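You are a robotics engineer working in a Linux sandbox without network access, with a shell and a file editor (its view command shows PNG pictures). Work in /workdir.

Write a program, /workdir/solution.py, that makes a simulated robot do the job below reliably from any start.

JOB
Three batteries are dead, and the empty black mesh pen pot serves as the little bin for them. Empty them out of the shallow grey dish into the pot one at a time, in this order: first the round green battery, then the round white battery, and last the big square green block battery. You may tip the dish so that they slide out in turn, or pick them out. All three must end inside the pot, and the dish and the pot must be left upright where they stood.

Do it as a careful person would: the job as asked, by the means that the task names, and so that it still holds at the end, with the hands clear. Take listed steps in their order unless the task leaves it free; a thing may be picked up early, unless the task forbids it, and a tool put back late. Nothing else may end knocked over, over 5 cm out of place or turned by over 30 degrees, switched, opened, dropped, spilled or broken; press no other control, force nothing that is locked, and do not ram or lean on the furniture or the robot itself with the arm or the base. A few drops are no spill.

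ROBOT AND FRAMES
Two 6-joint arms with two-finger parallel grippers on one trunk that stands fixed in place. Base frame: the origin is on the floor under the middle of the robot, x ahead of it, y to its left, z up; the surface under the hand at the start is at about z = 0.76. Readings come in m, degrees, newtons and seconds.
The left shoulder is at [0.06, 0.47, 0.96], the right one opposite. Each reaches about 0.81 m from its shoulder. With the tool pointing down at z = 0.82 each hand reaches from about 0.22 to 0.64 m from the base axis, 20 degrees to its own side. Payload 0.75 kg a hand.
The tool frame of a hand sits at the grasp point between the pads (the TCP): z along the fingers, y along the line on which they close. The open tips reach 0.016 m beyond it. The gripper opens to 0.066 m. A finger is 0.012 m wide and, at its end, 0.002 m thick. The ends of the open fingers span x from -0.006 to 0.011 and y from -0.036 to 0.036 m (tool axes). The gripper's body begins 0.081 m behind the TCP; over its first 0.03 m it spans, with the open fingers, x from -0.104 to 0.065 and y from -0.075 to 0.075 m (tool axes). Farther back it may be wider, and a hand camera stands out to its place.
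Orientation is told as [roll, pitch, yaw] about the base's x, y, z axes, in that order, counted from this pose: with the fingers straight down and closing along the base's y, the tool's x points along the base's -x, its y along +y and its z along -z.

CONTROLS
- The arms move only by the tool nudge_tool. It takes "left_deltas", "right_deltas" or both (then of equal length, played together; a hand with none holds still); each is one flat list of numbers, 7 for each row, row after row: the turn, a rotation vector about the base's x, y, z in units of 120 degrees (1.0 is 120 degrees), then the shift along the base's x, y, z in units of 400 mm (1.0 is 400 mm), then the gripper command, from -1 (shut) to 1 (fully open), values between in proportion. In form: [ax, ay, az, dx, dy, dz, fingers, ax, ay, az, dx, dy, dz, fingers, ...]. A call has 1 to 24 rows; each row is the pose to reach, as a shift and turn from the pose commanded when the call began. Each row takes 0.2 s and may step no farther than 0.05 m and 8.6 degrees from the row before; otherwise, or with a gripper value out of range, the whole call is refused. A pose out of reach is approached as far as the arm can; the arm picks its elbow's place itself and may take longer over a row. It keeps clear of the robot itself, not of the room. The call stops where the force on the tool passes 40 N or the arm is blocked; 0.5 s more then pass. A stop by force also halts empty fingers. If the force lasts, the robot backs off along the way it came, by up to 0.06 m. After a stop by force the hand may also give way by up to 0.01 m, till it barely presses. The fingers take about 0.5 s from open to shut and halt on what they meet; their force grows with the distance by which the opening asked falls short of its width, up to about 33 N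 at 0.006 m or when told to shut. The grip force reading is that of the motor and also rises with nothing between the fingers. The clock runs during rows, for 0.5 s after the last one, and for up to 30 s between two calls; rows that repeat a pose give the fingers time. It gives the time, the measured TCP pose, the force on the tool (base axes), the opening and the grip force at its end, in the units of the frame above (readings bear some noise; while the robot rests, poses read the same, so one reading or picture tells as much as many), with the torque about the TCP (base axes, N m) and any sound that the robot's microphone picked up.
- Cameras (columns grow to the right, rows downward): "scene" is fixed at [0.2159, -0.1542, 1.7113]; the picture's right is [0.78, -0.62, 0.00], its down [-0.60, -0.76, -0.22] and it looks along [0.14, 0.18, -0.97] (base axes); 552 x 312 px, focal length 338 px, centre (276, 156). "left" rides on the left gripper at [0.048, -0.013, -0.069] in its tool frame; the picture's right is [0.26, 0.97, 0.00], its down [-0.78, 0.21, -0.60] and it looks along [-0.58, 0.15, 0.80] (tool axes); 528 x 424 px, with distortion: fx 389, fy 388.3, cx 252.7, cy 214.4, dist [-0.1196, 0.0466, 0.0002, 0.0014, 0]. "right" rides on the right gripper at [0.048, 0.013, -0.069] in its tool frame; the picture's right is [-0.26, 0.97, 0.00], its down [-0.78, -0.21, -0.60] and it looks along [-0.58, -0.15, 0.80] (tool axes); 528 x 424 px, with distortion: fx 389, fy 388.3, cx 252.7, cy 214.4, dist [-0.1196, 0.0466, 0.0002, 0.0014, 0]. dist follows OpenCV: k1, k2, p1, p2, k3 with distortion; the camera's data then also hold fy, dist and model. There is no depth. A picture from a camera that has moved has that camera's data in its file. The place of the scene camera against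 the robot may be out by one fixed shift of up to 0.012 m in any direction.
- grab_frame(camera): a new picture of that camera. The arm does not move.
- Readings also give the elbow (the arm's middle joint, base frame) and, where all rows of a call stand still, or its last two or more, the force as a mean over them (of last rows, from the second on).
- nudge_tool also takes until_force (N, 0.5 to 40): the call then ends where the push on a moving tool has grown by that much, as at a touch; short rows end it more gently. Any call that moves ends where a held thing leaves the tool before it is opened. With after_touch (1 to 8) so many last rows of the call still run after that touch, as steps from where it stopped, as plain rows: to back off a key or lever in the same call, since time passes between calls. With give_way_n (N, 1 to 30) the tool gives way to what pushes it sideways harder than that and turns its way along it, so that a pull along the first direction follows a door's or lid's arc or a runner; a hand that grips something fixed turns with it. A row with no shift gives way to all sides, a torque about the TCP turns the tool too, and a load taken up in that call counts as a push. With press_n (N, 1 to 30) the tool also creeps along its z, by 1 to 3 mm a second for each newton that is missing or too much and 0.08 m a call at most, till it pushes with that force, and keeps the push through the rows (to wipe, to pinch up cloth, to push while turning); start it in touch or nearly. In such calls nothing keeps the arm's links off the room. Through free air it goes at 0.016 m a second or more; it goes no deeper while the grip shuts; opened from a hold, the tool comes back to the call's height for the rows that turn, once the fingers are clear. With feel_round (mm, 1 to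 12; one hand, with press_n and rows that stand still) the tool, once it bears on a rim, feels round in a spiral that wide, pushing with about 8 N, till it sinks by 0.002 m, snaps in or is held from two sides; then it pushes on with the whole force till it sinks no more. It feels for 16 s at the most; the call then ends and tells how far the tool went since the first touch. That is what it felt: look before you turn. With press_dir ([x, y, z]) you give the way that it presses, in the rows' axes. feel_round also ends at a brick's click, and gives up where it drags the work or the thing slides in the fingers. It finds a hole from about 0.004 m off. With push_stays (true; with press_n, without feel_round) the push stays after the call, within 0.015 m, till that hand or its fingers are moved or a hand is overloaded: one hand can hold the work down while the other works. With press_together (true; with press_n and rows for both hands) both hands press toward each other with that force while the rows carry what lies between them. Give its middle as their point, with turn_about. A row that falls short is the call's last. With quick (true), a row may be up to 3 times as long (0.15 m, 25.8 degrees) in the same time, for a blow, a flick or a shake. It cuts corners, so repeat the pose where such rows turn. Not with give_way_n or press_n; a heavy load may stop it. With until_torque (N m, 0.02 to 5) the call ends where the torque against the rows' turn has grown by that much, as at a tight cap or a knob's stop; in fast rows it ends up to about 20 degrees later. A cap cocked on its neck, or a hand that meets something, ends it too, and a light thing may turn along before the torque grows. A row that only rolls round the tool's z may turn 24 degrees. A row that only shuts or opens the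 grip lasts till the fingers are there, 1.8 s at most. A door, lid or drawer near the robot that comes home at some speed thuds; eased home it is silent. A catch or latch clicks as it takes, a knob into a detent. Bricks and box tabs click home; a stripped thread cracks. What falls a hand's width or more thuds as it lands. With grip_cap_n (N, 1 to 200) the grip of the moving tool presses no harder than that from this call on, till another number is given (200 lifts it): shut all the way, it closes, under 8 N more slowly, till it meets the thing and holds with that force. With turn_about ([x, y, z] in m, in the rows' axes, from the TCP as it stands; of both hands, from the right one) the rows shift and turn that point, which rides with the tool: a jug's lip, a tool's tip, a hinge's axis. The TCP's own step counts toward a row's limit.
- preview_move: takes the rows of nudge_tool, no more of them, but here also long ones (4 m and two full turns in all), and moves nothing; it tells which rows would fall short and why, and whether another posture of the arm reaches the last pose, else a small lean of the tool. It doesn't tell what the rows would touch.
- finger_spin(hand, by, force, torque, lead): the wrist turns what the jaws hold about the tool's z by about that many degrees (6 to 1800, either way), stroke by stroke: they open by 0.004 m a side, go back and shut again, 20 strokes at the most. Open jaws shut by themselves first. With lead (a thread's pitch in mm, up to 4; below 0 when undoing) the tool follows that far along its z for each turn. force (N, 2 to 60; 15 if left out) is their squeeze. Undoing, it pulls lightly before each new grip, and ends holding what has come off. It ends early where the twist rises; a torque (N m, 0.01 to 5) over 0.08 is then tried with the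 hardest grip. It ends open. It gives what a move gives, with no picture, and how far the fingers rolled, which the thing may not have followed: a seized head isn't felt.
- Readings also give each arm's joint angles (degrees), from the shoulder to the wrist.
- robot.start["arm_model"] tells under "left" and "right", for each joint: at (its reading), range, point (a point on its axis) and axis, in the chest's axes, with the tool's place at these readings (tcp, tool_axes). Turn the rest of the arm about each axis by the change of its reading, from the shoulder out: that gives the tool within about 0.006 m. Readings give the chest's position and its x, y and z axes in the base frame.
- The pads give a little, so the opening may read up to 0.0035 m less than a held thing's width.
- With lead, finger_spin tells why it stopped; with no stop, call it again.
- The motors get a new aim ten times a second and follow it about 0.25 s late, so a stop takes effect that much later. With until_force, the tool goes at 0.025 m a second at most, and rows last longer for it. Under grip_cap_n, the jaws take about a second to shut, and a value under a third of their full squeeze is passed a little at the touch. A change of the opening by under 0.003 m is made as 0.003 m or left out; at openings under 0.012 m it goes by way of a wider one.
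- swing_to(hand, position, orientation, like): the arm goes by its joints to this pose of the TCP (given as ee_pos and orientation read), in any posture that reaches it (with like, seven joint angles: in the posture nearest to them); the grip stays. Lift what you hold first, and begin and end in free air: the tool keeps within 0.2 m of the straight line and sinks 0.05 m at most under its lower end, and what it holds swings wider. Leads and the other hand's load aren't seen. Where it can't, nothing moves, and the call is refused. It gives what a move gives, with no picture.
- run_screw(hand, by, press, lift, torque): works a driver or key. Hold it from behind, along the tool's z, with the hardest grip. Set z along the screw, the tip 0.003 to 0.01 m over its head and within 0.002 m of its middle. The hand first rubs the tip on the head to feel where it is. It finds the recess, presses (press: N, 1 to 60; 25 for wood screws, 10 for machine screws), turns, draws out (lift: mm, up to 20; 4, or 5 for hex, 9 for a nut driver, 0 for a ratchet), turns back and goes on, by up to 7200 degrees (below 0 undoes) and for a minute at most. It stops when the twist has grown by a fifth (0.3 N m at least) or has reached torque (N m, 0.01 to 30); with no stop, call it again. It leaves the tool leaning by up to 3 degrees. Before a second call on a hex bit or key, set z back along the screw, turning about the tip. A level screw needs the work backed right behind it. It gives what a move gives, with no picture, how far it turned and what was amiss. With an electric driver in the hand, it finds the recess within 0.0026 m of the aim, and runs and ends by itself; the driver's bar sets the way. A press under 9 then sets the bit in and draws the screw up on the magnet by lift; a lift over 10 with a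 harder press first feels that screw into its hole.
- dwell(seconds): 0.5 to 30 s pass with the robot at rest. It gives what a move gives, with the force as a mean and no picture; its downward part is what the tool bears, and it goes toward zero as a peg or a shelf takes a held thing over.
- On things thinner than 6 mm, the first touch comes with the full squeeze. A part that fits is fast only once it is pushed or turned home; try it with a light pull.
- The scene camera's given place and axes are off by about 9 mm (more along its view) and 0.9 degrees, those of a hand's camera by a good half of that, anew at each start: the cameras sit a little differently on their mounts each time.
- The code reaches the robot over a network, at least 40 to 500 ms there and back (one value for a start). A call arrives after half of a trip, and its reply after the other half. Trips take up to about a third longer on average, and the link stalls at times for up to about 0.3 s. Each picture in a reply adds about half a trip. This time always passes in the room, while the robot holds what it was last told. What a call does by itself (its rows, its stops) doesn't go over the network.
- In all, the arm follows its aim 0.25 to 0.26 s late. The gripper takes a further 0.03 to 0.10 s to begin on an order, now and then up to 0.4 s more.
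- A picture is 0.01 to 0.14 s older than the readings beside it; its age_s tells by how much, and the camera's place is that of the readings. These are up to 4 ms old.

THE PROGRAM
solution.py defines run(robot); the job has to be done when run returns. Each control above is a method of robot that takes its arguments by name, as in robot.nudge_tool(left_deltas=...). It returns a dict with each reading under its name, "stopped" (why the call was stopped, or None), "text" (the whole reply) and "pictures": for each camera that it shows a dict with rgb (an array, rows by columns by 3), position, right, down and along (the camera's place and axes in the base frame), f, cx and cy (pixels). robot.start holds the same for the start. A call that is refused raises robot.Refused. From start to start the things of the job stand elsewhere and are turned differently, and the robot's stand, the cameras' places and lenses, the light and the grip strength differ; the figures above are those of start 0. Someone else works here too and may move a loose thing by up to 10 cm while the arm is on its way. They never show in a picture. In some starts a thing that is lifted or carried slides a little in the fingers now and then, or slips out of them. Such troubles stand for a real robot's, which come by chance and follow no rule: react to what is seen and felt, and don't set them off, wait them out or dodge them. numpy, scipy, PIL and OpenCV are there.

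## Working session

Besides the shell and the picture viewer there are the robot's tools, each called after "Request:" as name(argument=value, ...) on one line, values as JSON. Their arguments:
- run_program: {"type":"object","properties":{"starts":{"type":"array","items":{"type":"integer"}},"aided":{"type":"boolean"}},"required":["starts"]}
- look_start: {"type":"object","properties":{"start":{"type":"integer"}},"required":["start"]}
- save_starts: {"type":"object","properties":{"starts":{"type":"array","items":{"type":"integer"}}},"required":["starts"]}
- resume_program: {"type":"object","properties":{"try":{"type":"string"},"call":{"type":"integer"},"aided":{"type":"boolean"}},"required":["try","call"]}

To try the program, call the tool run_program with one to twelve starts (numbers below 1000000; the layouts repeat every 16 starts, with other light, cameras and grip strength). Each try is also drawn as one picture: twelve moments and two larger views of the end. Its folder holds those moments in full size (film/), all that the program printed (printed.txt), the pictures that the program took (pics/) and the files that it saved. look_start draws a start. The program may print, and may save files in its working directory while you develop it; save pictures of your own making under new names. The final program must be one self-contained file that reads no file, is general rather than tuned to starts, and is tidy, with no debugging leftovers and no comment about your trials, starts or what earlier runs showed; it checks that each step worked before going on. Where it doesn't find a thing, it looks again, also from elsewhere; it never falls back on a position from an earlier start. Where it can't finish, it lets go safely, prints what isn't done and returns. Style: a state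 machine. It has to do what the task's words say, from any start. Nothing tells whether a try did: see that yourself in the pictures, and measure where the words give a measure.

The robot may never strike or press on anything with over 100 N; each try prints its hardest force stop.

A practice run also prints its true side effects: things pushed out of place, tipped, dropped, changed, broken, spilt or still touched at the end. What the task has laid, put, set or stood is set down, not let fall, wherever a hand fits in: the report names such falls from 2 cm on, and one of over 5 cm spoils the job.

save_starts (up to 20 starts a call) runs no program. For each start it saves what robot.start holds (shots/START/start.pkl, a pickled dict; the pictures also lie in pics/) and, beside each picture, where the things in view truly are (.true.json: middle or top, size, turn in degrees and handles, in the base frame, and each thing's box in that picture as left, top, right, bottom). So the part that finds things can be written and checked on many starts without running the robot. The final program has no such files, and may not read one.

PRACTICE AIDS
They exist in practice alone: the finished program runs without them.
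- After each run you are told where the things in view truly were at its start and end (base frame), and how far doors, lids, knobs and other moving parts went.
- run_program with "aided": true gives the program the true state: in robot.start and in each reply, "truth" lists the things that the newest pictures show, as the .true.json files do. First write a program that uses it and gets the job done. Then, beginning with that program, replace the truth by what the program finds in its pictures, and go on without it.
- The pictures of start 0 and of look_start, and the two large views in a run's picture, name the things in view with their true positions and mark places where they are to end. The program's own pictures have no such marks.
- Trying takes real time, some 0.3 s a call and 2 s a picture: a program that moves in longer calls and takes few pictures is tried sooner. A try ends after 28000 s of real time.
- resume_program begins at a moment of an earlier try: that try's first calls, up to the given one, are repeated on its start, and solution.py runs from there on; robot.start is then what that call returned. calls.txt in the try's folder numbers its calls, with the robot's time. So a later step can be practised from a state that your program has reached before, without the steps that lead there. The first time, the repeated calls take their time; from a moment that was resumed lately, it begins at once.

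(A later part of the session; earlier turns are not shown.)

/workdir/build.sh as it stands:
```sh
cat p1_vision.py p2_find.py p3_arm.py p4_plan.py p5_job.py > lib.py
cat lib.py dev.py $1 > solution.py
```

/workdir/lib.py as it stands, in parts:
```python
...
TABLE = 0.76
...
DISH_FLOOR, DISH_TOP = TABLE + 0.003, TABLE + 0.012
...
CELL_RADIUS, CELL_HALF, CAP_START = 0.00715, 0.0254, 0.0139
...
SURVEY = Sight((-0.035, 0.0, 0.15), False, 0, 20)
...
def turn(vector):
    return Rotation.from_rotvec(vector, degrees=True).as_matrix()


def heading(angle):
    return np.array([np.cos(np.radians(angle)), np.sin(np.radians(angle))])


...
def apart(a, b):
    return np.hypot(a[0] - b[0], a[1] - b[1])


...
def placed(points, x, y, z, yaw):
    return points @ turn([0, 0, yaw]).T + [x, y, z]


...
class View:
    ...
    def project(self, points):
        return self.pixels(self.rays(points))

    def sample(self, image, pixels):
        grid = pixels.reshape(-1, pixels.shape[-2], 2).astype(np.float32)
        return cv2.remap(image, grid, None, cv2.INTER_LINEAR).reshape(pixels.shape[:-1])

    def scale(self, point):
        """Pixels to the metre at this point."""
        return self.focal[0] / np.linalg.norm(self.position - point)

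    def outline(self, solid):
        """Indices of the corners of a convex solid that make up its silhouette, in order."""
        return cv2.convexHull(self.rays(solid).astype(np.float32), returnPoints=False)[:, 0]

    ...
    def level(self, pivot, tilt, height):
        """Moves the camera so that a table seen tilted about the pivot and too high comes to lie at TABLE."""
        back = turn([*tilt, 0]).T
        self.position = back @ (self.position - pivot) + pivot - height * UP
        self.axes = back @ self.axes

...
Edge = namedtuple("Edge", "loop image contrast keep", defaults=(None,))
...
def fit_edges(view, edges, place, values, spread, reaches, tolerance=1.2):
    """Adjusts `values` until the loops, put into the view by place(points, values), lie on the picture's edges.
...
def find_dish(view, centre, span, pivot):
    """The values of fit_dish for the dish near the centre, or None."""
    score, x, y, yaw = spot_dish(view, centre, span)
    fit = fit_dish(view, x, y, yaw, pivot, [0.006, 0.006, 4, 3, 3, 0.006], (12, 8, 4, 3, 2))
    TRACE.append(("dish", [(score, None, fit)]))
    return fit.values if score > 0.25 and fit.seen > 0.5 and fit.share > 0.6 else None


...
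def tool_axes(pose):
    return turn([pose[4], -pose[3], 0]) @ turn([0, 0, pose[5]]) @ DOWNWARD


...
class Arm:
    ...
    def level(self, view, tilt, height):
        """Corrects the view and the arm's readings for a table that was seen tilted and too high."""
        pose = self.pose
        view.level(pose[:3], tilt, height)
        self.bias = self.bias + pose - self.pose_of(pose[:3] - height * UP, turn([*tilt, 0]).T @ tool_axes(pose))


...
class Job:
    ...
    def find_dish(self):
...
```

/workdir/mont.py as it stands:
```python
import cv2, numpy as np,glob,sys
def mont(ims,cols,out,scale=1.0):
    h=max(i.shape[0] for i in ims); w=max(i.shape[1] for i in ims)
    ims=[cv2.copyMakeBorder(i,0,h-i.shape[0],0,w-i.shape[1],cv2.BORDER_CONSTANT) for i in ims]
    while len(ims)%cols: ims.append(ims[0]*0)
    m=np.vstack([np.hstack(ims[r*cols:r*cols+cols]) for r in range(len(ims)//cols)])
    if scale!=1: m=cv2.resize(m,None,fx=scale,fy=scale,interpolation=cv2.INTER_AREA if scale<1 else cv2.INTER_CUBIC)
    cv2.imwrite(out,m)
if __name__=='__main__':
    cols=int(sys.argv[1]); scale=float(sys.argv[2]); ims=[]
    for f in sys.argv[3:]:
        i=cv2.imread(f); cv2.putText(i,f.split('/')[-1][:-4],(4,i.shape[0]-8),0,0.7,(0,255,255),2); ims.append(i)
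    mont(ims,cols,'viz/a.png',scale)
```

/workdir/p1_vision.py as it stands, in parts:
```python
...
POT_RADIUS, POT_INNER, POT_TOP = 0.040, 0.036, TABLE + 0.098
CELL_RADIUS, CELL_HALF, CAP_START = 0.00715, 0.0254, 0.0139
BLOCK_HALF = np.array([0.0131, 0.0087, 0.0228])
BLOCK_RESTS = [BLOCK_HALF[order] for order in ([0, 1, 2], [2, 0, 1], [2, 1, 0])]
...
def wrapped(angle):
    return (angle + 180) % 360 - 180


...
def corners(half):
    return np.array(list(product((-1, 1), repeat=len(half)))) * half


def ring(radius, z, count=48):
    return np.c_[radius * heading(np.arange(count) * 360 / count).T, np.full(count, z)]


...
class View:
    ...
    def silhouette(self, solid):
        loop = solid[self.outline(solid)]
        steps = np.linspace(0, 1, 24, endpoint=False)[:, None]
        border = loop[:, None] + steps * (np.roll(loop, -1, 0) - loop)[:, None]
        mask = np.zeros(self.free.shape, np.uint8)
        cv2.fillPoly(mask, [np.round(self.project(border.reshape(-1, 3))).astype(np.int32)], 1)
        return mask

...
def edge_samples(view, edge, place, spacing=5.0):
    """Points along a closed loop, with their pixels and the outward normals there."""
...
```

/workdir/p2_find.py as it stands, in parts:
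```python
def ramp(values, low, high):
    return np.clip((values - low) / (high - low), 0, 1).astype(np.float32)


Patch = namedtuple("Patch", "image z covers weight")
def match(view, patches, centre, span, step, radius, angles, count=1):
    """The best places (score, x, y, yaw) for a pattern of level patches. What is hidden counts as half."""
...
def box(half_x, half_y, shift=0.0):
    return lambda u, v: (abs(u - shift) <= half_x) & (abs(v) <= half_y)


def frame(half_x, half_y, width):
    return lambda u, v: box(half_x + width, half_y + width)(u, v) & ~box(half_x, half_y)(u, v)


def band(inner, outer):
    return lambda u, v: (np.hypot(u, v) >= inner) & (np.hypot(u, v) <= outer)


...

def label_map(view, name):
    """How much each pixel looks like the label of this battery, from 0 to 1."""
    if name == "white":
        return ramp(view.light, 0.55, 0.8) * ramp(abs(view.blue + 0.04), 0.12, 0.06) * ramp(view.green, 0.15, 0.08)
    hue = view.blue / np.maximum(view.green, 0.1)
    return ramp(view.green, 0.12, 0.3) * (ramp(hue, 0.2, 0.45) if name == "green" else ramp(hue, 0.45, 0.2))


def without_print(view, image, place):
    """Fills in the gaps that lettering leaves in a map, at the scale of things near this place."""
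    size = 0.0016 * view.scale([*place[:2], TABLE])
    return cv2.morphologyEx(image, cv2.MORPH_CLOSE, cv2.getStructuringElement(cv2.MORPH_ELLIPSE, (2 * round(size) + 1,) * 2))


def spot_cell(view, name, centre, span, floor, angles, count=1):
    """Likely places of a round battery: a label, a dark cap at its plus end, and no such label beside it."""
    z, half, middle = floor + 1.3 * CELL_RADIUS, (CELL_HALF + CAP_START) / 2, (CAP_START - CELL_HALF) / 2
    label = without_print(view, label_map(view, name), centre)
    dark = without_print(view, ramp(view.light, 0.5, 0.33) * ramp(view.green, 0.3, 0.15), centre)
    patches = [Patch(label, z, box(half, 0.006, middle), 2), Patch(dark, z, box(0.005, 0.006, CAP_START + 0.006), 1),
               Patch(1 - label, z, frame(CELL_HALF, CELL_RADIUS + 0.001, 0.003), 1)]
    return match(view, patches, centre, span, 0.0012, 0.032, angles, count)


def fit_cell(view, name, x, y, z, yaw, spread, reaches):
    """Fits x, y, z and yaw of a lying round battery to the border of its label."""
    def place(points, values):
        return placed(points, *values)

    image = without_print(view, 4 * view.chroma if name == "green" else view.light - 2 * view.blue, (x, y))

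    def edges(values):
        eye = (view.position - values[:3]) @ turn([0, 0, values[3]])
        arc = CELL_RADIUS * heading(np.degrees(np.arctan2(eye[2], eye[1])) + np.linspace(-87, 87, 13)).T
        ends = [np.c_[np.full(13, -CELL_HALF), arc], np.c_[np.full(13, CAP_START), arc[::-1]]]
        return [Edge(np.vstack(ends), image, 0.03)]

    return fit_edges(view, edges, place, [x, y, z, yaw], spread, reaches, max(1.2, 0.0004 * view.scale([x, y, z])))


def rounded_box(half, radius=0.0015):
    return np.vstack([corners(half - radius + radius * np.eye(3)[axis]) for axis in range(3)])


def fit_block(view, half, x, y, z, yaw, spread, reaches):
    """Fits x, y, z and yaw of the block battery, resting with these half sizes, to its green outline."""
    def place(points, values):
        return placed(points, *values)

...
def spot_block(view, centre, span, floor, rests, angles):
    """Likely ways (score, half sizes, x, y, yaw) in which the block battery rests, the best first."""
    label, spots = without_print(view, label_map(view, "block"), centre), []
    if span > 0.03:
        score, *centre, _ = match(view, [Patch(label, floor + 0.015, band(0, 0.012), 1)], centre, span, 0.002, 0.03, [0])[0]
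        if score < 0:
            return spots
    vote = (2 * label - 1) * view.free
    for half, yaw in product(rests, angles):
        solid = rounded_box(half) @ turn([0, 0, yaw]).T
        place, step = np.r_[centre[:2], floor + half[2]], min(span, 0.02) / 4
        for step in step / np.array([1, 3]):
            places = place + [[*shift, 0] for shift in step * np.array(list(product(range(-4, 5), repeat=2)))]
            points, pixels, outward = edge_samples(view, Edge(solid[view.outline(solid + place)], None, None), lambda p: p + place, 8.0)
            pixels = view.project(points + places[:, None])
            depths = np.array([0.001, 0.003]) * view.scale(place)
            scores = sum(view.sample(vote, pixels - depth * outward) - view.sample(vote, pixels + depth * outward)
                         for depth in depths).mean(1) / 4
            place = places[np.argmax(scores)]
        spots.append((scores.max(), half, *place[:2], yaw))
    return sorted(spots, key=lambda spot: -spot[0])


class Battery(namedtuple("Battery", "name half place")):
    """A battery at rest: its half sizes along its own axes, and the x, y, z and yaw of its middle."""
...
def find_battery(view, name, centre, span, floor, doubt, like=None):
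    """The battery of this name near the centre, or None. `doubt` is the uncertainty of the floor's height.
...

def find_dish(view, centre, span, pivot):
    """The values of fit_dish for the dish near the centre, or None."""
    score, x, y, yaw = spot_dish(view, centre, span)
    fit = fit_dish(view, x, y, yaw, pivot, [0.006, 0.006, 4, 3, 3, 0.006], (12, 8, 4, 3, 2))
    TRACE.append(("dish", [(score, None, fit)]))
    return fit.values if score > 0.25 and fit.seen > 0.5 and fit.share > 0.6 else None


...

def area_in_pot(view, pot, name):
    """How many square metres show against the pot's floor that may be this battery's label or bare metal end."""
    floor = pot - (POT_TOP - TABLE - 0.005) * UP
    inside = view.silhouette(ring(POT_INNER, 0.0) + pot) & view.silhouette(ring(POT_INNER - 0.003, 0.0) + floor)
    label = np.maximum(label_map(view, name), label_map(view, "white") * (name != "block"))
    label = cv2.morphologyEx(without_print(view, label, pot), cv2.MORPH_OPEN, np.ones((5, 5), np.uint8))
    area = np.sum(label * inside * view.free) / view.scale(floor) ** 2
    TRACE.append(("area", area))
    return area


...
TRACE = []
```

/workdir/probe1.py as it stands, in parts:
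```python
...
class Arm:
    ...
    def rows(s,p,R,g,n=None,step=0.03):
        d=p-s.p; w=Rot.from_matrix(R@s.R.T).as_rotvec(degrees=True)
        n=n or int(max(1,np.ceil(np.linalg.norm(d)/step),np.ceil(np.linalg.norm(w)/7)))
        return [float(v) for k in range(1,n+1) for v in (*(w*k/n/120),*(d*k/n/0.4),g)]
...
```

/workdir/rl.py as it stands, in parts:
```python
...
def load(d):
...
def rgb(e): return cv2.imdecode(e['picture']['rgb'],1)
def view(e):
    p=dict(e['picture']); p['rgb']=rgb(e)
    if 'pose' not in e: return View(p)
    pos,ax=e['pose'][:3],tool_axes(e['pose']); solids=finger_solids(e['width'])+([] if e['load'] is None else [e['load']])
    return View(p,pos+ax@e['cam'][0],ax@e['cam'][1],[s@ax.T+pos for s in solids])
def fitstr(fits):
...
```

View /workdir/viz/a.png

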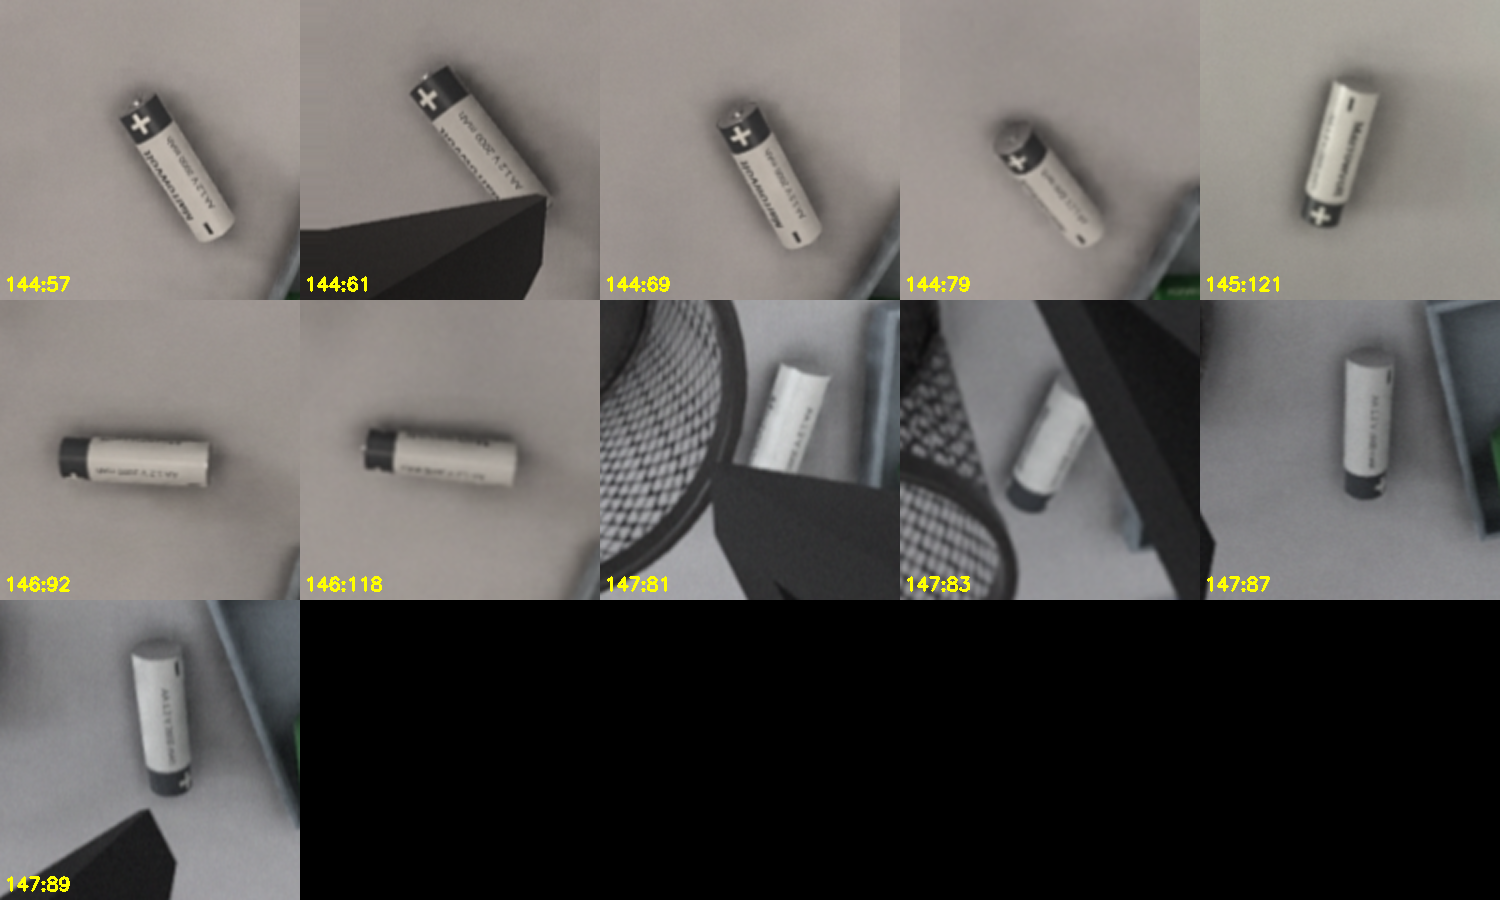

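```bash
cd /workdir; python3 - <<'E'
s=open('p2_find.py').read()
a=s.index('def label_map(view, name):'); b=s.index('def rounded_box(')
s=s[:a]+'''def without_print(view, image, place):
    """Fills in the gaps that lettering leaves in a map, at the scale of things near this place."""
    size = 0.0016 * view.scale([*place[:2], TABLE])
    return cv2.morphologyEx(image, cv2.MORPH_CLOSE, cv2.getStructuringElement(cv2.MORPH_ELLIPSE, (2 * round(size) + 1,) * 2))


def label_map(view, name, place):
    """How much each pixel near this place looks like the label of this battery, from 0 to 1."""
    if name == "white":
        size = round(0.024 * view.scale([*place[:2], TABLE]))
        stands_out = cv2.morphologyEx(view.light, cv2.MORPH_TOPHAT, np.ones((size, size), np.uint8))
        label = ramp(view.light, 0.55, 0.8) * ramp(abs(view.blue + 0.04), 0.12, 0.06) * ramp(view.green, 0.15, 0.08)
        label *= ramp(stands_out, 0.04, 0.12)
    else:
        hue = view.blue / np.maximum(view.green, 0.1)
        label = ramp(view.green, 0.12, 0.3) * (ramp(hue, 0.2, 0.45) if name == "green" else ramp(hue, 0.45, 0.2))
    return without_print(view, label, place)


def spot_cell(view, name, centre, span, floor, angles, count):
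    """Likely places of a round battery: a label, a dark cap at its plus end, and no such label beside it."""
    z, half, middle = floor + 1.3 * CELL_RADIUS, (CELL_HALF + CAP_START) / 2, (CAP_START - CELL_HALF) / 2
    label = label_map(view, name, centre)
    dark = without_print(view, ramp(view.light, 0.5, 0.33) * ramp(view.green, 0.3, 0.15), centre)
    patches = [Patch(label, z, box(half, 0.006, middle), 2), Patch(dark, z, box(0.005, 0.006, CAP_START + 0.006), 1),
               Patch(1 - label, z, frame(CELL_HALF, CELL_RADIUS + 0.001, 0.003), 1)]
    return match(view, patches, centre, span, 0.0012, 0.032, angles, count)


CAP_END = 0.0245
USE_CAP = True


def fit_cell(view, name, x, y, z, yaw, spread, reaches):
    """Fits x, y, z and yaw of a lying round battery to the borders of its label and its cap."""
    def place(points, values):
        return placed(points, *values)

    label = without_print(view, 4 * view.chroma if name == "green" else view.light - 2 * view.blue, (x, y))
    cap = without_print(view, -view.light, (x, y))

    def edges(values):
        eye = (view.position - values[:3]) @ turn([0, 0, values[3]])
        arc = CELL_RADIUS * heading(np.degrees(np.arctan2(eye[2], eye[1])) + np.linspace(-87, 87, 13)).T

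        def sleeve(start, end):
            return np.vstack([np.c_[np.full(13, start), arc], np.c_[np.full(13, end), arc[::-1]]])

        return [Edge(sleeve(-CELL_HALF, CAP_START), label, 0.03),
                Edge(sleeve(CAP_START, CAP_END), cap, 0.02, lambda points: points[:, 0] > CAP_START + 0.001)][:1 + USE_CAP]

    return fit_edges(view, edges, place, [x, y, z, yaw], spread, reaches, max(1.2, 0.0004 * view.scale([x, y, z])))


'''+s[b:]
s=s.replace('without_print(view, label_map(view, "block"), centre), []','label_map(view, "block", centre), []')
s=s.replace('''    label = np.maximum(label_map(view, name), label_map(view, "white") * (name != "block"))
    label = cv2.morphologyEx(without_print(view, label, pot), cv2.MORPH_OPEN, np.ones((5, 5), np.uint8))
''','''    label = np.maximum(label_map(view, name, pot), label_map(view, "white", pot) * (name != "block"))
    label = cv2.morphologyEx(label, cv2.MORPH_OPEN, np.ones((5, 5), np.uint8))
''')
open('p2_find.py','w').write(s)
E
sh build.sh
cat > t_cap.py <<'E'
from rl import *
import lib
out={}
for d in sorted(glob.glob('runs/00[789]*')+glob.glob('runs/011*')):
    L,D=load(d); n=0
    for k,e in L:
        if k=='picture' and e['state']['name'].lower()=='approach' and e['fits']:
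            name,t=e['fits'][0]
            if not t or name=='block': continue
            s,h,f=max(t,key=lambda x:x[0]+x[2][3])
            if f[3]<.9 or n>5: continue
            n+=1; v=view(e); lib.USE_CAP=False; g=fit_cell(v,name,*f[0],[.004,.004,.004,6],(3,2,2)).values
            eye=(v.position-g[:3])@turn([0,0,g[3]]); arc=CELL_RADIUS*heading(np.degrees(np.arctan2(eye[2],eye[1]))+np.linspace(-50,50,13)).T
            xs=np.arange(.021,.028,.0001); P=np.stack([np.c_[np.full(13,x),arc] for x in xs]); px=v.project(placed(P,*g))
            if v.sample(v.free,px).min()<1: continue
            prof=np.median(v.sample(v.light,px),axis=1); gr=np.gradient(prof); out.setdefault((name,eye[0]>.025),[]).append(xs[np.argmax(gr)]*1e3)
for k,r in out.items(): print(k,len(r),np.percentile(r,[10,25,50,75,90]))
E
python3 t_cap.py
```

```text
('green', np.True_) 34 [23.5 23.6 23.7 23.7 23.8]
('white', np.True_) 39 [23.3 23.4 23.5 23.6 23.8]
('green', np.False_) 9 [24.  24.1 24.1 27.9 27.9]
('white', np.False_) 2 [23.7 23.8 23.8 23.9 24. ]
```

```bash
cd /workdir; sed -i 's/^CAP_END = 0.0245/CAP_END = 0.0237/' p2_find.py; sh build.sh
cat > t_cell.py <<'E'
from rl import *
import lib
for d in sorted(sum((glob.glob(g) for g in sys.argv[1:]),[])):
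    L,D=load(d); rows={}
    for k,e in L:
        if k=='picture' and e['state']['name'].lower()=='approach' and e['fits']:
            n,t=e['fits'][0]
            if not t or n=='block': continue
            s,h,f=max(t,key=lambda x:x[0]+x[2][3]); v=view(e); fl=e['T'][n]['centre'][2]-.007
            for cap in (False,True):
                lib.USE_CAP=cap; TRACE.clear(); b=find_battery(v,n,f[0],.01,fl,.004,Battery(n,h,f[0]))
                s,h,g=max(TRACE[0][1],key=lambda x:x[0]+x[2][3])
                rows.setdefault((n,cap),[]).append('%d:%+.1f/%.2f/%.2f'%(e['call'],(g.values[2]-h[2]-fl)*1e3,s,g.share))
    for k,r in rows.items(): print(d[-3:],k,' '.join(r[:9]))
E
python3 t_cell.py 'runs/011*' 'runs/009_start1[34]0' runs/008_start123 runs/007_start114
```

```text
114 ('green', False) 11:-0.5/0.56/0.62 13:-0.1/0.75/0.62 15:+0.1/0.84/0.99
114 ('green', True) 11:-0.7/0.56/0.53 13:-0.1/0.75/0.57 15:+0.1/0.84/0.78
114 ('white', False) 33:+2.9/0.87/0.94 35:+2.8/0.90/0.97 37:+3.1/0.81/0.97
114 ('white', True) 33:+2.5/0.87/0.83 35:+2.6/0.90/0.86 37:+2.9/0.81/0.85
123 ('green', False) 11:-0.8/0.80/0.98 13:+0.3/0.86/0.99 15:+0.9/0.90/0.99
123 ('green', True) 11:-1.0/0.80/0.92 13:+0.3/0.86/0.90 15:+0.9/0.90/0.90
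123 ('white', False) 39:+0.5/0.86/1.00 41:+0.8/0.93/0.96 43:+0.9/0.74/0.99
123 ('white', True) 39:-0.0/0.86/0.91 41:+0.5/0.93/0.87 43:+0.7/0.74/0.92
130 ('green', False) 11:+1.9/0.89/0.96 13:+2.1/0.93/0.97 15:+2.1/0.91/0.98
130 ('green', True) 11:+1.6/0.89/0.89 13:+1.9/0.93/0.92 15:+2.1/0.91/0.85
140 ('green', False) 11:-0.7/0.68/1.00 13:-0.3/0.80/0.99 15:-0.2/0.86/0.99
140 ('green', True) 11:-0.9/0.68/0.96 13:-0.5/0.80/0.96 15:-0.3/0.86/0.94
140 ('white', False) 33:+0.7/0.87/1.00 35:+0.7/0.90/0.94 37:+0.9/0.81/0.95
140 ('white', True) 33:-0.2/0.87/0.88 35:+0.3/0.90/0.84 37:+0.6/0.81/0.85
144 ('green', False) 11:-1.3/0.75/1.00 13:-0.7/0.83/1.00 15:-0.2/0.80/0.99 24:+0.2/0.88/0.84 26:+0.3/0.84/0.82 28:+0.7/0.75/0.81
144 ('green', True) 11:-1.6/0.75/1.00 13:-0.9/0.83/0.96 15:-0.3/0.80/0.94 24:+0.2/0.88/0.71 26:+0.4/0.84/0.70 28:+0.9/0.75/0.72
144 ('white', False) 45:-0.0/0.84/1.00 47:+0.4/0.87/1.00 49:+0.5/0.73/0.99 89:+0.0/0.13/0.00
144 ('white', True) 45:-0.2/0.84/0.97 47:+0.1/0.87/0.99 49:+0.3/0.73/0.96 89:+0.0/0.13/0.00
145 ('green', False) 11:-1.9/0.77/1.00 13:-0.6/0.81/0.98 15:-0.6/0.74/0.97 25:-2.4/0.87/0.77 27:-0.9/0.84/0.80 29:-0.1/0.64/0.78
145 ('green', True) 11:-2.5/0.77/0.91 13:-0.8/0.81/0.87 15:-0.8/0.74/0.91 25:-2.4/0.87/0.74 27:-0.6/0.84/0.78 29:-0.2/0.64/0.72
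145 ('white', False) 46:+0.5/0.84/1.00 48:+0.5/0.85/1.00 50:+1.0/0.81/1.00
145 ('white', True) 46:-0.1/0.84/0.94 48:+0.3/0.85/0.97 50:+0.8/0.81/1.00
146 ('green', False) 11:+2.3/0.70/0.98 13:+2.4/0.77/0.96 15:+2.8/0.77/0.97 32:-2.8/0.08/0.45 40:-4.4/0.54/1.00 42:-3.9/0.59/0.93 44:-3.0/0.67/0.79 55:-5.2/0.45/0.98 57:-3.2/0.48/0.95
146 ('green', True) 11:+2.1/0.70/0.89 13:+2.1/0.77/0.87 15:+2.5/0.77/0.89 32:-7.0/0.08/0.53 40:-4.5/0.54/0.98 42:-3.5/0.59/0.96 44:-3.0/0.67/0.86 55:-5.2/0.45/0.98 57:-3.2/0.48/0.96
146 ('white', False) 80:+4.5/0.86/0.95 82:+4.6/0.91/0.91 84:+4.4/0.72/0.89
146 ('white', True) 80:+3.7/0.86/0.86 82:+4.1/0.91/0.81 84:+4.1/0.72/0.76
147 ('green', False) 11:+1.0/0.69/0.96 13:+1.5/0.76/0.97 15:+1.7/0.72/0.97 31:-2.9/0.44/0.64 33:-1.1/0.33/0.86 35:-0.7/0.17/0.27 41:-8.9/0.64/0.81 43:-1.4/0.69/0.77 45:-0.2/0.66/0.64
147 ('green', True) 11:+0.7/0.69/0.84 13:+1.2/0.76/0.88 15:+1.4/0.72/0.88 31:-3.6/0.44/0.56 33:-1.1/0.33/0.86 35:-0.6/0.17/0.29 41:-8.9/0.64/0.68 43:-1.4/0.69/0.60 45:+0.2/0.66/0.56
147 ('white', False) 62:+2.7/0.80/0.95 64:+3.6/0.82/0.98 66:+3.3/0.65/0.90
147 ('white', True) 62:+1.8/0.80/0.83 64:+3.8/0.82/0.42 66:+3.0/0.65/0.80
```

```bash
cd /workdir; cat > t_surv.py <<'E'
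from rl import *
import lib
from multiprocessing import Pool
def one(d):
    L,D=load(d); out=[]
    for k,e in L:
        if k=='picture' and 'pose' in e and e['state']['name'].upper() in('FIND_DISH','FIND_BATTERY'):
            v=view(e); c=e['pose'][:3]+tool_axes(e['pose'])@SURVEY.point; c=c[:2]
            dish=find_dish(v,c,.12,e['pose'][:3])
            if dish is not None: v.level(e['pose'][:3],dish[3:5],dish[5])
            floor,doubt=(TABLE,.008) if dish is None else (DISH_FLOOR,.0015)
            for n in sys.argv[2].split(','):
                t=np.array(e['T'][n]['centre']); TRACE.clear(); b=find_battery(v,n,c,.12,floor,doubt)
                px=v.project(t+np.array([[0,0,0],[.02,0,0],[-.02,0,0],[0,.02,0],[0,-.02,0]])); vis=abs(t[:2]-c).max()<.11 and v.sample(v.free,px).min()>0 and apart(t,e['T']['pot']['centre'])>.04
                ok=b is not None and apart(b.place,t)<.025
                kind='ok' if ok else 'FALSE' if b is not None else 'MISS' if vis else 'none'
                out.append((kind,n,d[-3:],e['call'],'table' if t[2]<.7685 else '',fitstr([(n,[(s,h,tuple(f)) for s,h,f in TRACE[0][1]])]),b and b.place[:2]*1e3,t[:2]*1e3))
    return out
if __name__=='__main__':
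    R=sum(Pool(8).map(one,sorted(sum((glob.glob(g) for g in sys.argv[1].split(',')),[]))),[])
    import collections; print(collections.Counter((r[1],r[0]) for r in R))
    for r in R:
        if r[0] in('FALSE','MISS') or (r[0]=='ok' and r[4] and r[1]=='white'): print(*r)
E
nproc; time python3 t_surv.py 'runs/011*,runs/009*' green,white,block
```

```text
2
Counter({('green', 'none'): 165, ('white', 'none'): 144, ('block', 'none'): 132, ('block', 'ok'): 64, ('white', 'ok'): 46, ('green', 'ok'): 31, ('white', 'FALSE'): 6})
FALSE white 130 92  white 0.53/1.00/0.52 [ 573.4 -104.5] [469.  55.]
ok white 144 57 table white 0.65/1.00/0.93 [439.9  39. ] [438.  37.]
ok white 144 61 table white 0.57/0.78/0.71 [436.4  39.2] [438.  37.]
FALSE white 144 63 table white 0.49/0.91/0.54 [548.7  13.8] [438.  37.]
ok white 144 69 table white 0.61/1.00/0.98 [444.1  45.8] [438.  37.]
ok white 144 101 table white 0.69/0.93/0.66 [436.7  38.5] [438.  37.]
ok white 144 109 table white 0.59/1.00/1.00 [444.7  46.4] [438.  37.]
FALSE white 145 84 table white 0.64/0.57/0.65 [537.3 365.9] [ 343. -356.]
FALSE white 145 105 table white 0.41/1.00/0.65 [ 541.5 -108.8] [ 343. -356.]
ok white 145 121 table white 0.54/1.00/0.94 [ 345.2 -360.6] [ 343. -356.]
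ok white 146 92 table white 0.67/1.00/0.84 [410.8 -82.6] [404. -78.]
ok white 146 96 table white 0.70/1.00/0.74 [408.8 -83.7] [404. -78.]
FALSE white 146 100 table white 0.50/1.00/0.51 [ 571.6 -102.5] [404. -78.]
FALSE white 146 102 table white 0.55/0.52/0.55 [640.2 221.4] [404. -78.]
ok white 146 109 table white 0.56/0.91/0.91 [411.7 -80.5] [404. -78.]
ok white 146 118 table white 0.67/1.00/0.66 [408.3 -80.6] [404. -78.]
ok white 147 78 table white 0.58/0.74/0.72 [464.6 -44.9] [462. -42.]
ok white 147 87 table white 0.68/1.00/0.88 [459.3 -42.9] [462. -42.]
ok white 147 89 table white 0.64/1.00/0.80 [459.  -41.2] [462. -42.]
ok white 147 91 table white 0.71/1.00/0.90 [459.7 -43.7] [462. -42.]
real	1m16.334s
user	2m28.422s
sys	0m1.427s
```

```bash
cd /workdir; sed -i 's/^USE_CAP = True/USE_CAP = False/' p2_find.py; sh build.sh; python3 t_surv.py 'runs/011*,runs/009_start130' white | cut -c1-60
```

```text
Counter({('white', 'none'): 121, ('white', 'ok'): 38, ('whit
FALSE white 130 68  white 0.49/1.00/0.52 [651.7 243.3] [469.
FALSE white 130 84  white 0.56/0.77/0.67 [592.3 460.8] [469.
FALSE white 130 92  white 0.53/1.00/0.58 [ 573.9 -105.4] [46
FALSE white 130 94  white 0.50/1.00/0.52 [651.8 243.3] [469.
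FALSE white 130 101  white 0.56/1.00/0.55 [ 414.7 -113. ] [4
FALSE white 130 108  white 0.62/1.00/0.52 [658.1 244.7] [469
FALSE white 130 110  white 0.76/1.00/0.54 [ 406.5 -136.5] [4
ok white 144 57 table white 0.65/1.00/0.97 [439.7  38.9] [43
ok white 144 61 table white 0.57/0.69/0.69 [436.4  39.2] [43
FALSE white 144 63 table white 0.49/1.00/0.56 [550.3  13.9] 
FALSE white 144 67 table white 0.54/1.00/0.54 [654.7 341.4] 
ok white 144 69 table white 0.61/1.00/0.97 [444.2  45.9] [43
ok white 144 71 table white 0.35/0.48/0.57 [437.4  39. ] [43
FALSE white 144 86 table white 0.67/1.00/0.51 [ 387.5 -203. 
ok white 144 101 table white 0.69/0.88/0.61 [436.6  38.6] [4
FALSE white 144 103 table white 0.51/1.00/0.55 [551.1  12.9]
ok white 144 109 table white 0.59/1.00/0.97 [445.   46.6] [4
FALSE white 145 84 table white 0.64/0.80/0.60 [537.4 365.6] 
FALSE white 145 94 table white 0.64/0.84/0.68 [539.4 359.7] 
FALSE white 145 105 table white 0.41/1.00/0.77 [ 541.6 -108.
ok white 145 115 table white 0.30/0.48/0.80 [ 347.4 -358.8] 
ok white 145 121 table white 0.54/1.00/0.97 [ 345.1 -360.5] 
ok white 146 92 table white 0.67/1.00/0.67 [410.5 -82.6] [40
ok white 146 96 table white 0.70/1.00/0.62 [408.9 -83.7] [40
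FALSE white 146 102 table white 0.55/0.78/0.57 [640.2 221.3]
ok white 146 109 table white 0.56/0.88/0.95 [411.7 -80.4] [4
MISS white 146 118 table white 0.71/1.00/0.43 None [404. -78
FALSE white 146 125 table white 0.39/0.82/0.56 [ 571.1 -161.
FALSE white 146 134 table white 0.62/1.00/0.52 [639.1 412.8]
ok white 147 78 table white 0.58/0.95/0.70 [464.6 -45. ] [46
ok white 147 87 table white 0.68/1.00/0.94 [459.4 -43. ] [46
ok white 147 89 table white 0.64/1.00/0.83 [459.4 -41.5] [46
ok white 147 91 table white 0.71/1.00/0.94 [459.6 -43.7] [46
FALSE white 147 97 table white 0.41/1.00/0.55 [ 568.  -106.2
FALSE white 147 99 table white 0.57/1.00/0.54 [652.5 237.6] 
FALSE white 147 113 table white 0.61/1.00/0.52 [654.6 238.6]
FALSE white 147 131 table white 0.67/1.00/0.52 [638.5 405.6]
```

```bash
cd /workdir; sed -i 's/^USE_CAP = False/USE_CAP = True/' p2_find.py; sh build.sh; cat > t_one.py <<'E'
from rl import *
from mont import mont
import lib
ims=[]
for a in sys.argv[1:]:
    g,call=a.split(':'); d=sorted(glob.glob(f'runs/{g}'))[-1]; L,_=load(d); e={e['call']:e for k,e in L if k=='picture'}[int(call)]
    n,t=e['fits'][0]; s,h,f=max(t,key=lambda x:x[0]+x[2][3]); v=view(e); fl=e['T'][n]['centre'][2]-h[2]
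    TRACE.clear(); find_battery(v,n,f[0],.01,fl,.004,Battery(n,h,f[0])); s,h,g=max(TRACE[0][1],key=lambda x:x[0]+x[2][3]); print(a,s,g.values*[1e3,1e3,1e3,1],g.seen,g.share)
    im=rgb(e)[...,::-1].copy(); solid=placed(Battery(n,h,g.values).hull,*g.values); P=v.project(solid[v.outline(solid)]); c=P.mean(0)
    im=cv2.resize(cv2.getRectSubPix(im,(240,240),tuple(map(float,c))),(480,480),interpolation=cv2.INTER_CUBIC)
    cv2.polylines(im,[((P-c+120)*2).round().astype(np.int32)],True,(0,0,255)); ims.append(im)
mont(ims,min(len(ims),3),'viz/a.png',1)
E
python3 t_one.py 011_start147:64 007_start114:11 011_start146:42 011_start144:89 011_start146:32 011_start147:35
```

```text
011_start147:64 0.8179483413696289 [472.2  41.2 774.  179.8] 1.0 0.41975308641975306
007_start114:11 0.5557273030281067 [486.5  85.  769.4   3. ] 1.0 0.5428571428571428
011_start146:42 0.5929977297782898 [393.8 -43.6 763.6 251. ] 1.0 0.9493670886075949
011_start144:89 0.1318361610174179 [ 446.4 -163.4  767.   157.9] 1.0 0.0
011_start146:32 0.08694565296173096 [398.7 -33.9 760.2 250.8] 1.0 0.5517241379310345
011_start147:35 0.1756882667541504 [438.3 -37.2 772.9  42.7] 0.717948717948718 0.27380952380952384
```

View /workdir/viz/a.png

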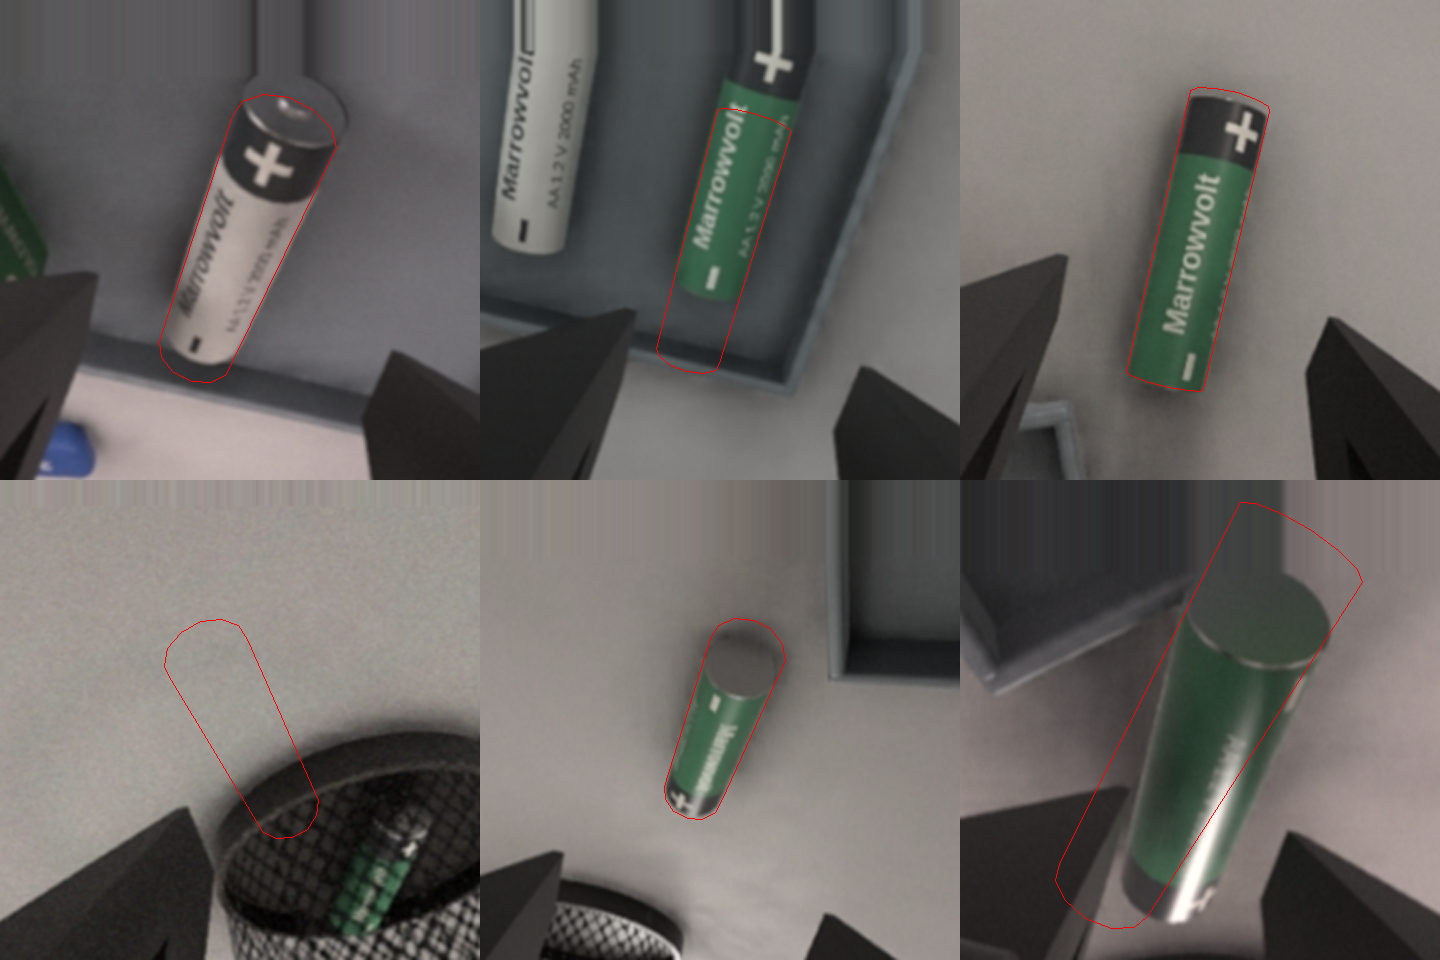

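```bash
cd /workdir; python3 - <<'E'
s=open('p2_find.py').read()
a=s.index('def spot_cell('); b=s.index('def area_in_pot(')
mid=s[s.index('def find_dish('):b]
s=s[:a]+'''def spot_cell(view, label, centre, span, floor, angles):
    """Likely places (x, y, yaw) of a round battery: a label, a dark cap at its plus end, and no such label beside it."""
    z, half, middle = floor + 1.3 * CELL_RADIUS, (CELL_HALF + CAP_START) / 2, (CAP_START - CELL_HALF) / 2
    dark = without_print(view, ramp(view.light, 0.5, 0.33) * ramp(view.green, 0.3, 0.15), centre)
    patches = [Patch(label, z, box(half, 0.006, middle), 2), Patch(dark, z, box(0.005, 0.006, CAP_START + 0.006), 1),
               Patch(1 - label, z, frame(CELL_HALF, CELL_RADIUS + 0.001, 0.003), 1)]
    return [spot[1:] for spot in match(view, patches, centre, span, 0.0012, 0.032, angles, 2) if spot[0] > 0]


def fit_battery(view, edges, start, doubt, tolerance):
    return fit_edges(view, edges, lambda points, values: placed(points, *values), start, [0.004, 0.004, doubt, 6],
                     (8, 5, 3, 2, 2), max(1.2, tolerance * view.scale(start[:3])))


def cell_candidates(view, name, centre, span, floor, doubt, like):
    """Ways (score, half sizes, fit) to lay a round battery's label and cap on the picture's edges."""
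    def edges(values):
        def sleeve(start, end):
            return np.vstack([np.c_[np.full(13, start), arc], np.c_[np.full(13, end), arc[::-1]]])

        eye = (view.position - values[:3]) @ turn([0, 0, values[3]])
        arc = CELL_RADIUS * heading(np.degrees(np.arctan2(eye[2], eye[1])) + np.linspace(-87, 87, 13)).T
        return [Edge(sleeve(-CELL_HALF, CAP_START), tint, 0.03),
                Edge(sleeve(CAP_START, CAP_END), shade, 0.02, lambda points: points[:, 0] > CAP_START + 0.001)]

    half, label = np.array([CELL_HALF, CELL_RADIUS, CELL_RADIUS]), label_map(view, name, centre)
    tint = without_print(view, 4 * view.chroma if name == "green" else view.light - 2 * view.blue, centre)
    shade = without_print(view, -view.light, centre)
    angles = like.place[3] + np.array([-8, 0, 8, 172, 180, 188]) if like else np.arange(0, 360, 10)
    spots = spot_cell(view, label, centre, span, floor, angles) + ([like.place[[0, 1, 3]]] if like else [])
    for (x, y, yaw), flipped, shift in product(spots, (False, True), (-0.004, 0.0, 0.004)):
        middle = [x, y] + (shift + flipped * (CAP_START - CELL_HALF)) * heading(yaw)
        fit = fit_battery(view, edges, [*middle, floor + CELL_RADIUS, yaw + 180 * flipped], doubt, 0.0004)
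        inside = view.silhouette(placed(corners(0.55 * half), *fit.values)) * view.free
        yield 0.6 * np.sum(label * inside) / max(inside.sum(), 1), half, fit


def rounded_box(half, radius=0.0015):
    return np.vstack([corners(half - radius + radius * np.eye(3)[axis]) for axis in range(3)])


def spot_block(view, centre, span, floor, rests, angles):
    """Likely ways (score, half sizes, x, y, yaw) in which the block battery rests, the best first."""
    label, spots = label_map(view, "block", centre), []
    if span > 0.03:
        score, *centre, _ = match(view, [Patch(label, floor + 0.015, band(0, 0.012), 1)], centre, span, 0.002, 0.03, [0])[0]
        if score < 0:
            return spots
    vote = (2 * label - 1) * view.free
    for half, yaw in product(rests, angles):
        solid = rounded_box(half) @ turn([0, 0, yaw]).T
        place, step = np.r_[centre[:2], floor + half[2]], min(span, 0.02) / 4
        for step in step / np.array([1, 3]):
            places = place + [[*shift, 0] for shift in step * np.array(list(product(range(-4, 5), repeat=2)))]
            points, pixels, outward = edge_samples(view, Edge(solid[view.outline(solid + place)], None, None), lambda p: p + place, 8.0)
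            pixels = view.project(points + places[:, None])
            depths = np.array([0.001, 0.003]) * view.scale(place)
            scores = sum(view.sample(vote, pixels - depth * outward) - view.sample(vote, pixels + depth * outward)
                         for depth in depths).mean(1) / 4
            place = places[np.argmax(scores)]
        spots.append((scores.max(), half, *place[:2], yaw))
    return sorted(spots, key=lambda spot: -spot[0])


def block_candidates(view, name, centre, span, floor, doubt, like):
    """Ways (score, half sizes, fit) to lay the block battery's outline on the picture's edges."""
    def edges(values):
        return [Edge(solid[view.outline(placed(solid, *values))], tint, 0.03)]

    tint = without_print(view, 4 * view.chroma, centre)
    rests, angles = ([like.half], like.place[3] + np.array([-8, 0, 8])) if like else (BLOCK_RESTS, np.arange(0, 180, 10))
    for score, half, x, y, yaw in spot_block(view, centre, span, floor, rests, angles)[:5]:
        solid = rounded_box(half)
        yield score, half, fit_battery(view, edges, [x, y, floor + half[2], yaw], doubt, 0.0006)


class Battery(namedtuple("Battery", "name half place")):
    """A battery at rest: its half sizes along its own axes, and the x, y, z and yaw of its middle."""

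    @property
    def hull(self):
        if self.name == "block":
            return corners(self.half)
        return np.vstack([ring(CELL_RADIUS, end, 12)[:, ::-1] for end in (-CELL_HALF, CELL_HALF)])


def find_battery(view, name, centre, span, floor, doubt, like=None):
    """The battery of this name near the centre, or None. `doubt` is the uncertainty of the floor's height.

    With `like`, only a battery that rests and is turned much like that one is looked for.
    """
    candidates = list((block_candidates if name == "block" else cell_candidates)(view, name, centre, span, floor, doubt, like))
    TRACE.append((name, candidates))
    least_share = 0.45 if like else 0.7 if name == "white" else 0.5
    good = [(score + fit.share, half, fit.values) for score, half, fit in candidates
            if score > 0.25 and fit.seen > 0.4 and fit.share > least_share]
    if not good:
        return None
    _, half, (x, y, z, yaw) = max(good, key=lambda entry: entry[0])
    if like:
        yaw = like.place[3] + wrapped(2 * (yaw - like.place[3])) / 2
    return Battery(name, half, np.array([x, y, z, yaw]))


'''+mid+s[b:]
open('p2_find.py','w').write(s)
s=open('p1_vision.py').read()
s=s.replace('CELL_RADIUS, CELL_HALF, CAP_START = 0.00715, 0.0254, 0.0139','CELL_RADIUS, CELL_HALF, CAP_START, CAP_END = 0.00715, 0.0254, 0.0139, 0.0237')
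open('p1_vision.py','w').write(s)
s=open('t_cell.py').read().replace('(False,True)','(True,)').replace('lib.USE_CAP=cap; ','')
open('t_cell.py','w').write(s)
E
sh build.sh; time python3 t_cell.py 'runs/011*' 'runs/009_start1[34]0' runs/007_start114;  time python3 t_surv.py 'runs/011*,runs/009_start130' white,green | cut -c1-160
```

```text
114 ('green', True) 11:-0.5/0.53/0.97 13:+0.0/0.53/0.98 15:+0.1/0.55/0.97
114 ('white', True) 33:+2.9/0.60/0.75 35:+2.7/0.59/0.76 37:+3.1/0.52/0.78
130 ('green', True) 11:+1.6/0.48/0.89 13:+1.9/0.48/0.92 15:+2.2/0.58/0.78
140 ('green', True) 11:-0.8/0.52/0.97 13:-0.5/0.52/0.96 15:-0.4/0.51/0.94
140 ('white', True) 33:-0.2/0.50/0.88 35:+0.7/0.60/0.75 37:+1.0/0.50/0.76
144 ('green', True) 11:-1.6/0.50/1.00 13:-0.9/0.49/0.96 15:-0.3/0.46/0.94 24:+1.6/0.55/0.73 26:+0.7/0.53/0.68 28:+0.5/0.49/0.67
144 ('white', True) 45:-0.3/0.56/0.99 47:+0.1/0.55/0.99 49:+0.3/0.51/0.96 89:+0.0/0.13/0.00
145 ('green', True) 11:-2.3/0.47/0.91 13:-0.8/0.47/0.88 15:-0.9/0.41/0.90 25:-2.1/0.57/0.62 27:-0.2/0.56/0.72 29:+0.1/0.41/0.64
145 ('white', True) 46:-0.1/0.56/0.94 48:+0.3/0.55/0.95 50:+0.8/0.52/1.00
146 ('green', True) 11:+2.1/0.39/0.89 13:+2.1/0.39/0.88 15:+2.9/0.48/0.80 32:-12.6/0.38/0.73 40:-4.4/0.44/0.98 42:-3.5/0.42/0.96 44:-3.2/0.47/0.89 55:-5.1/0.41/0.98 57:-3.2/0.45/0.96
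146 ('white', True) 80:+5.2/0.60/0.79 82:+4.5/0.59/0.79 84:+4.2/0.44/0.75
147 ('green', True) 11:+1.1/0.54/0.76 13:+1.2/0.44/0.89 15:+1.4/0.34/0.90 31:-3.6/0.41/0.56 33:-0.8/0.48/0.89 35:+1.3/0.29/0.53 41:-8.1/0.58/0.84 43:-3.4/0.58/0.65 45:-7.3/0.54/0.75
147 ('white', True) 62:+3.1/0.60/0.85 64:+3.2/0.58/0.79 66:+3.2/0.47/0.78
Counter({('green', 'none'): 151, ('white', 'none'): 143, ('white', 'ok'): 33, ('green', 'ok'): 30, ('white', 'MISS'): 3, ('white', 'FALSE'): 2})
ok white 144 57 table white 0.57/1.00/0.93 [439.9  39. ] [438.  37.]
ok white 144 61 table white 0.59/0.78/0.73 [436.5  39.2] [438.  37.]
FALSE white 144 63 table white 0.56/0.69/0.85 [546.2   8.4] [438.  37.]
ok white 144 69 table white 0.55/1.00/0.98 [444.1  45.8] [438.  37.]
MISS white 144 101 table white 0.59/0.93/0.66 None [438.  37.]
FALSE white 144 103 table white 0.56/0.71/0.79 [546.7   7.8] [438.  37.]
ok white 144 109 table white 0.55/1.00/1.00 [444.7  46.4] [438.  37.]
ok white 145 121 table white 0.60/1.00/0.94 [ 345.  -360.5] [ 343. -356.]
ok white 146 92 table white 0.60/1.00/0.71 [410.6 -82.6] [404. -78.]
ok white 146 96 table white 0.60/1.00/0.76 [408.7 -83.5] [404. -78.]
ok white 146 109 table white 0.59/0.91/0.91 [411.7 -80.5] [404. -78.]
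MISS white 146 118 table white 0.59/1.00/0.66 None [404. -78.]
MISS white 147 78 table white 0.57/0.74/0.65 None [462. -42.]
ok white 147 87 table white 0.60/1.00/0.88 [459.3 -42.9] [462. -42.]
ok white 147 89 table white 0.60/1.00/0.84 [459.3 -41.4] [462. -42.]
ok white 147 91 table white 0.60/1.00/0.90 [459.7 -43.7] [462. -42.]
real	0m8.192s
user	0m8.052s
sys	0m0.144s

real	1m13.373s
user	2m22.950s
sys	0m1.337s
```

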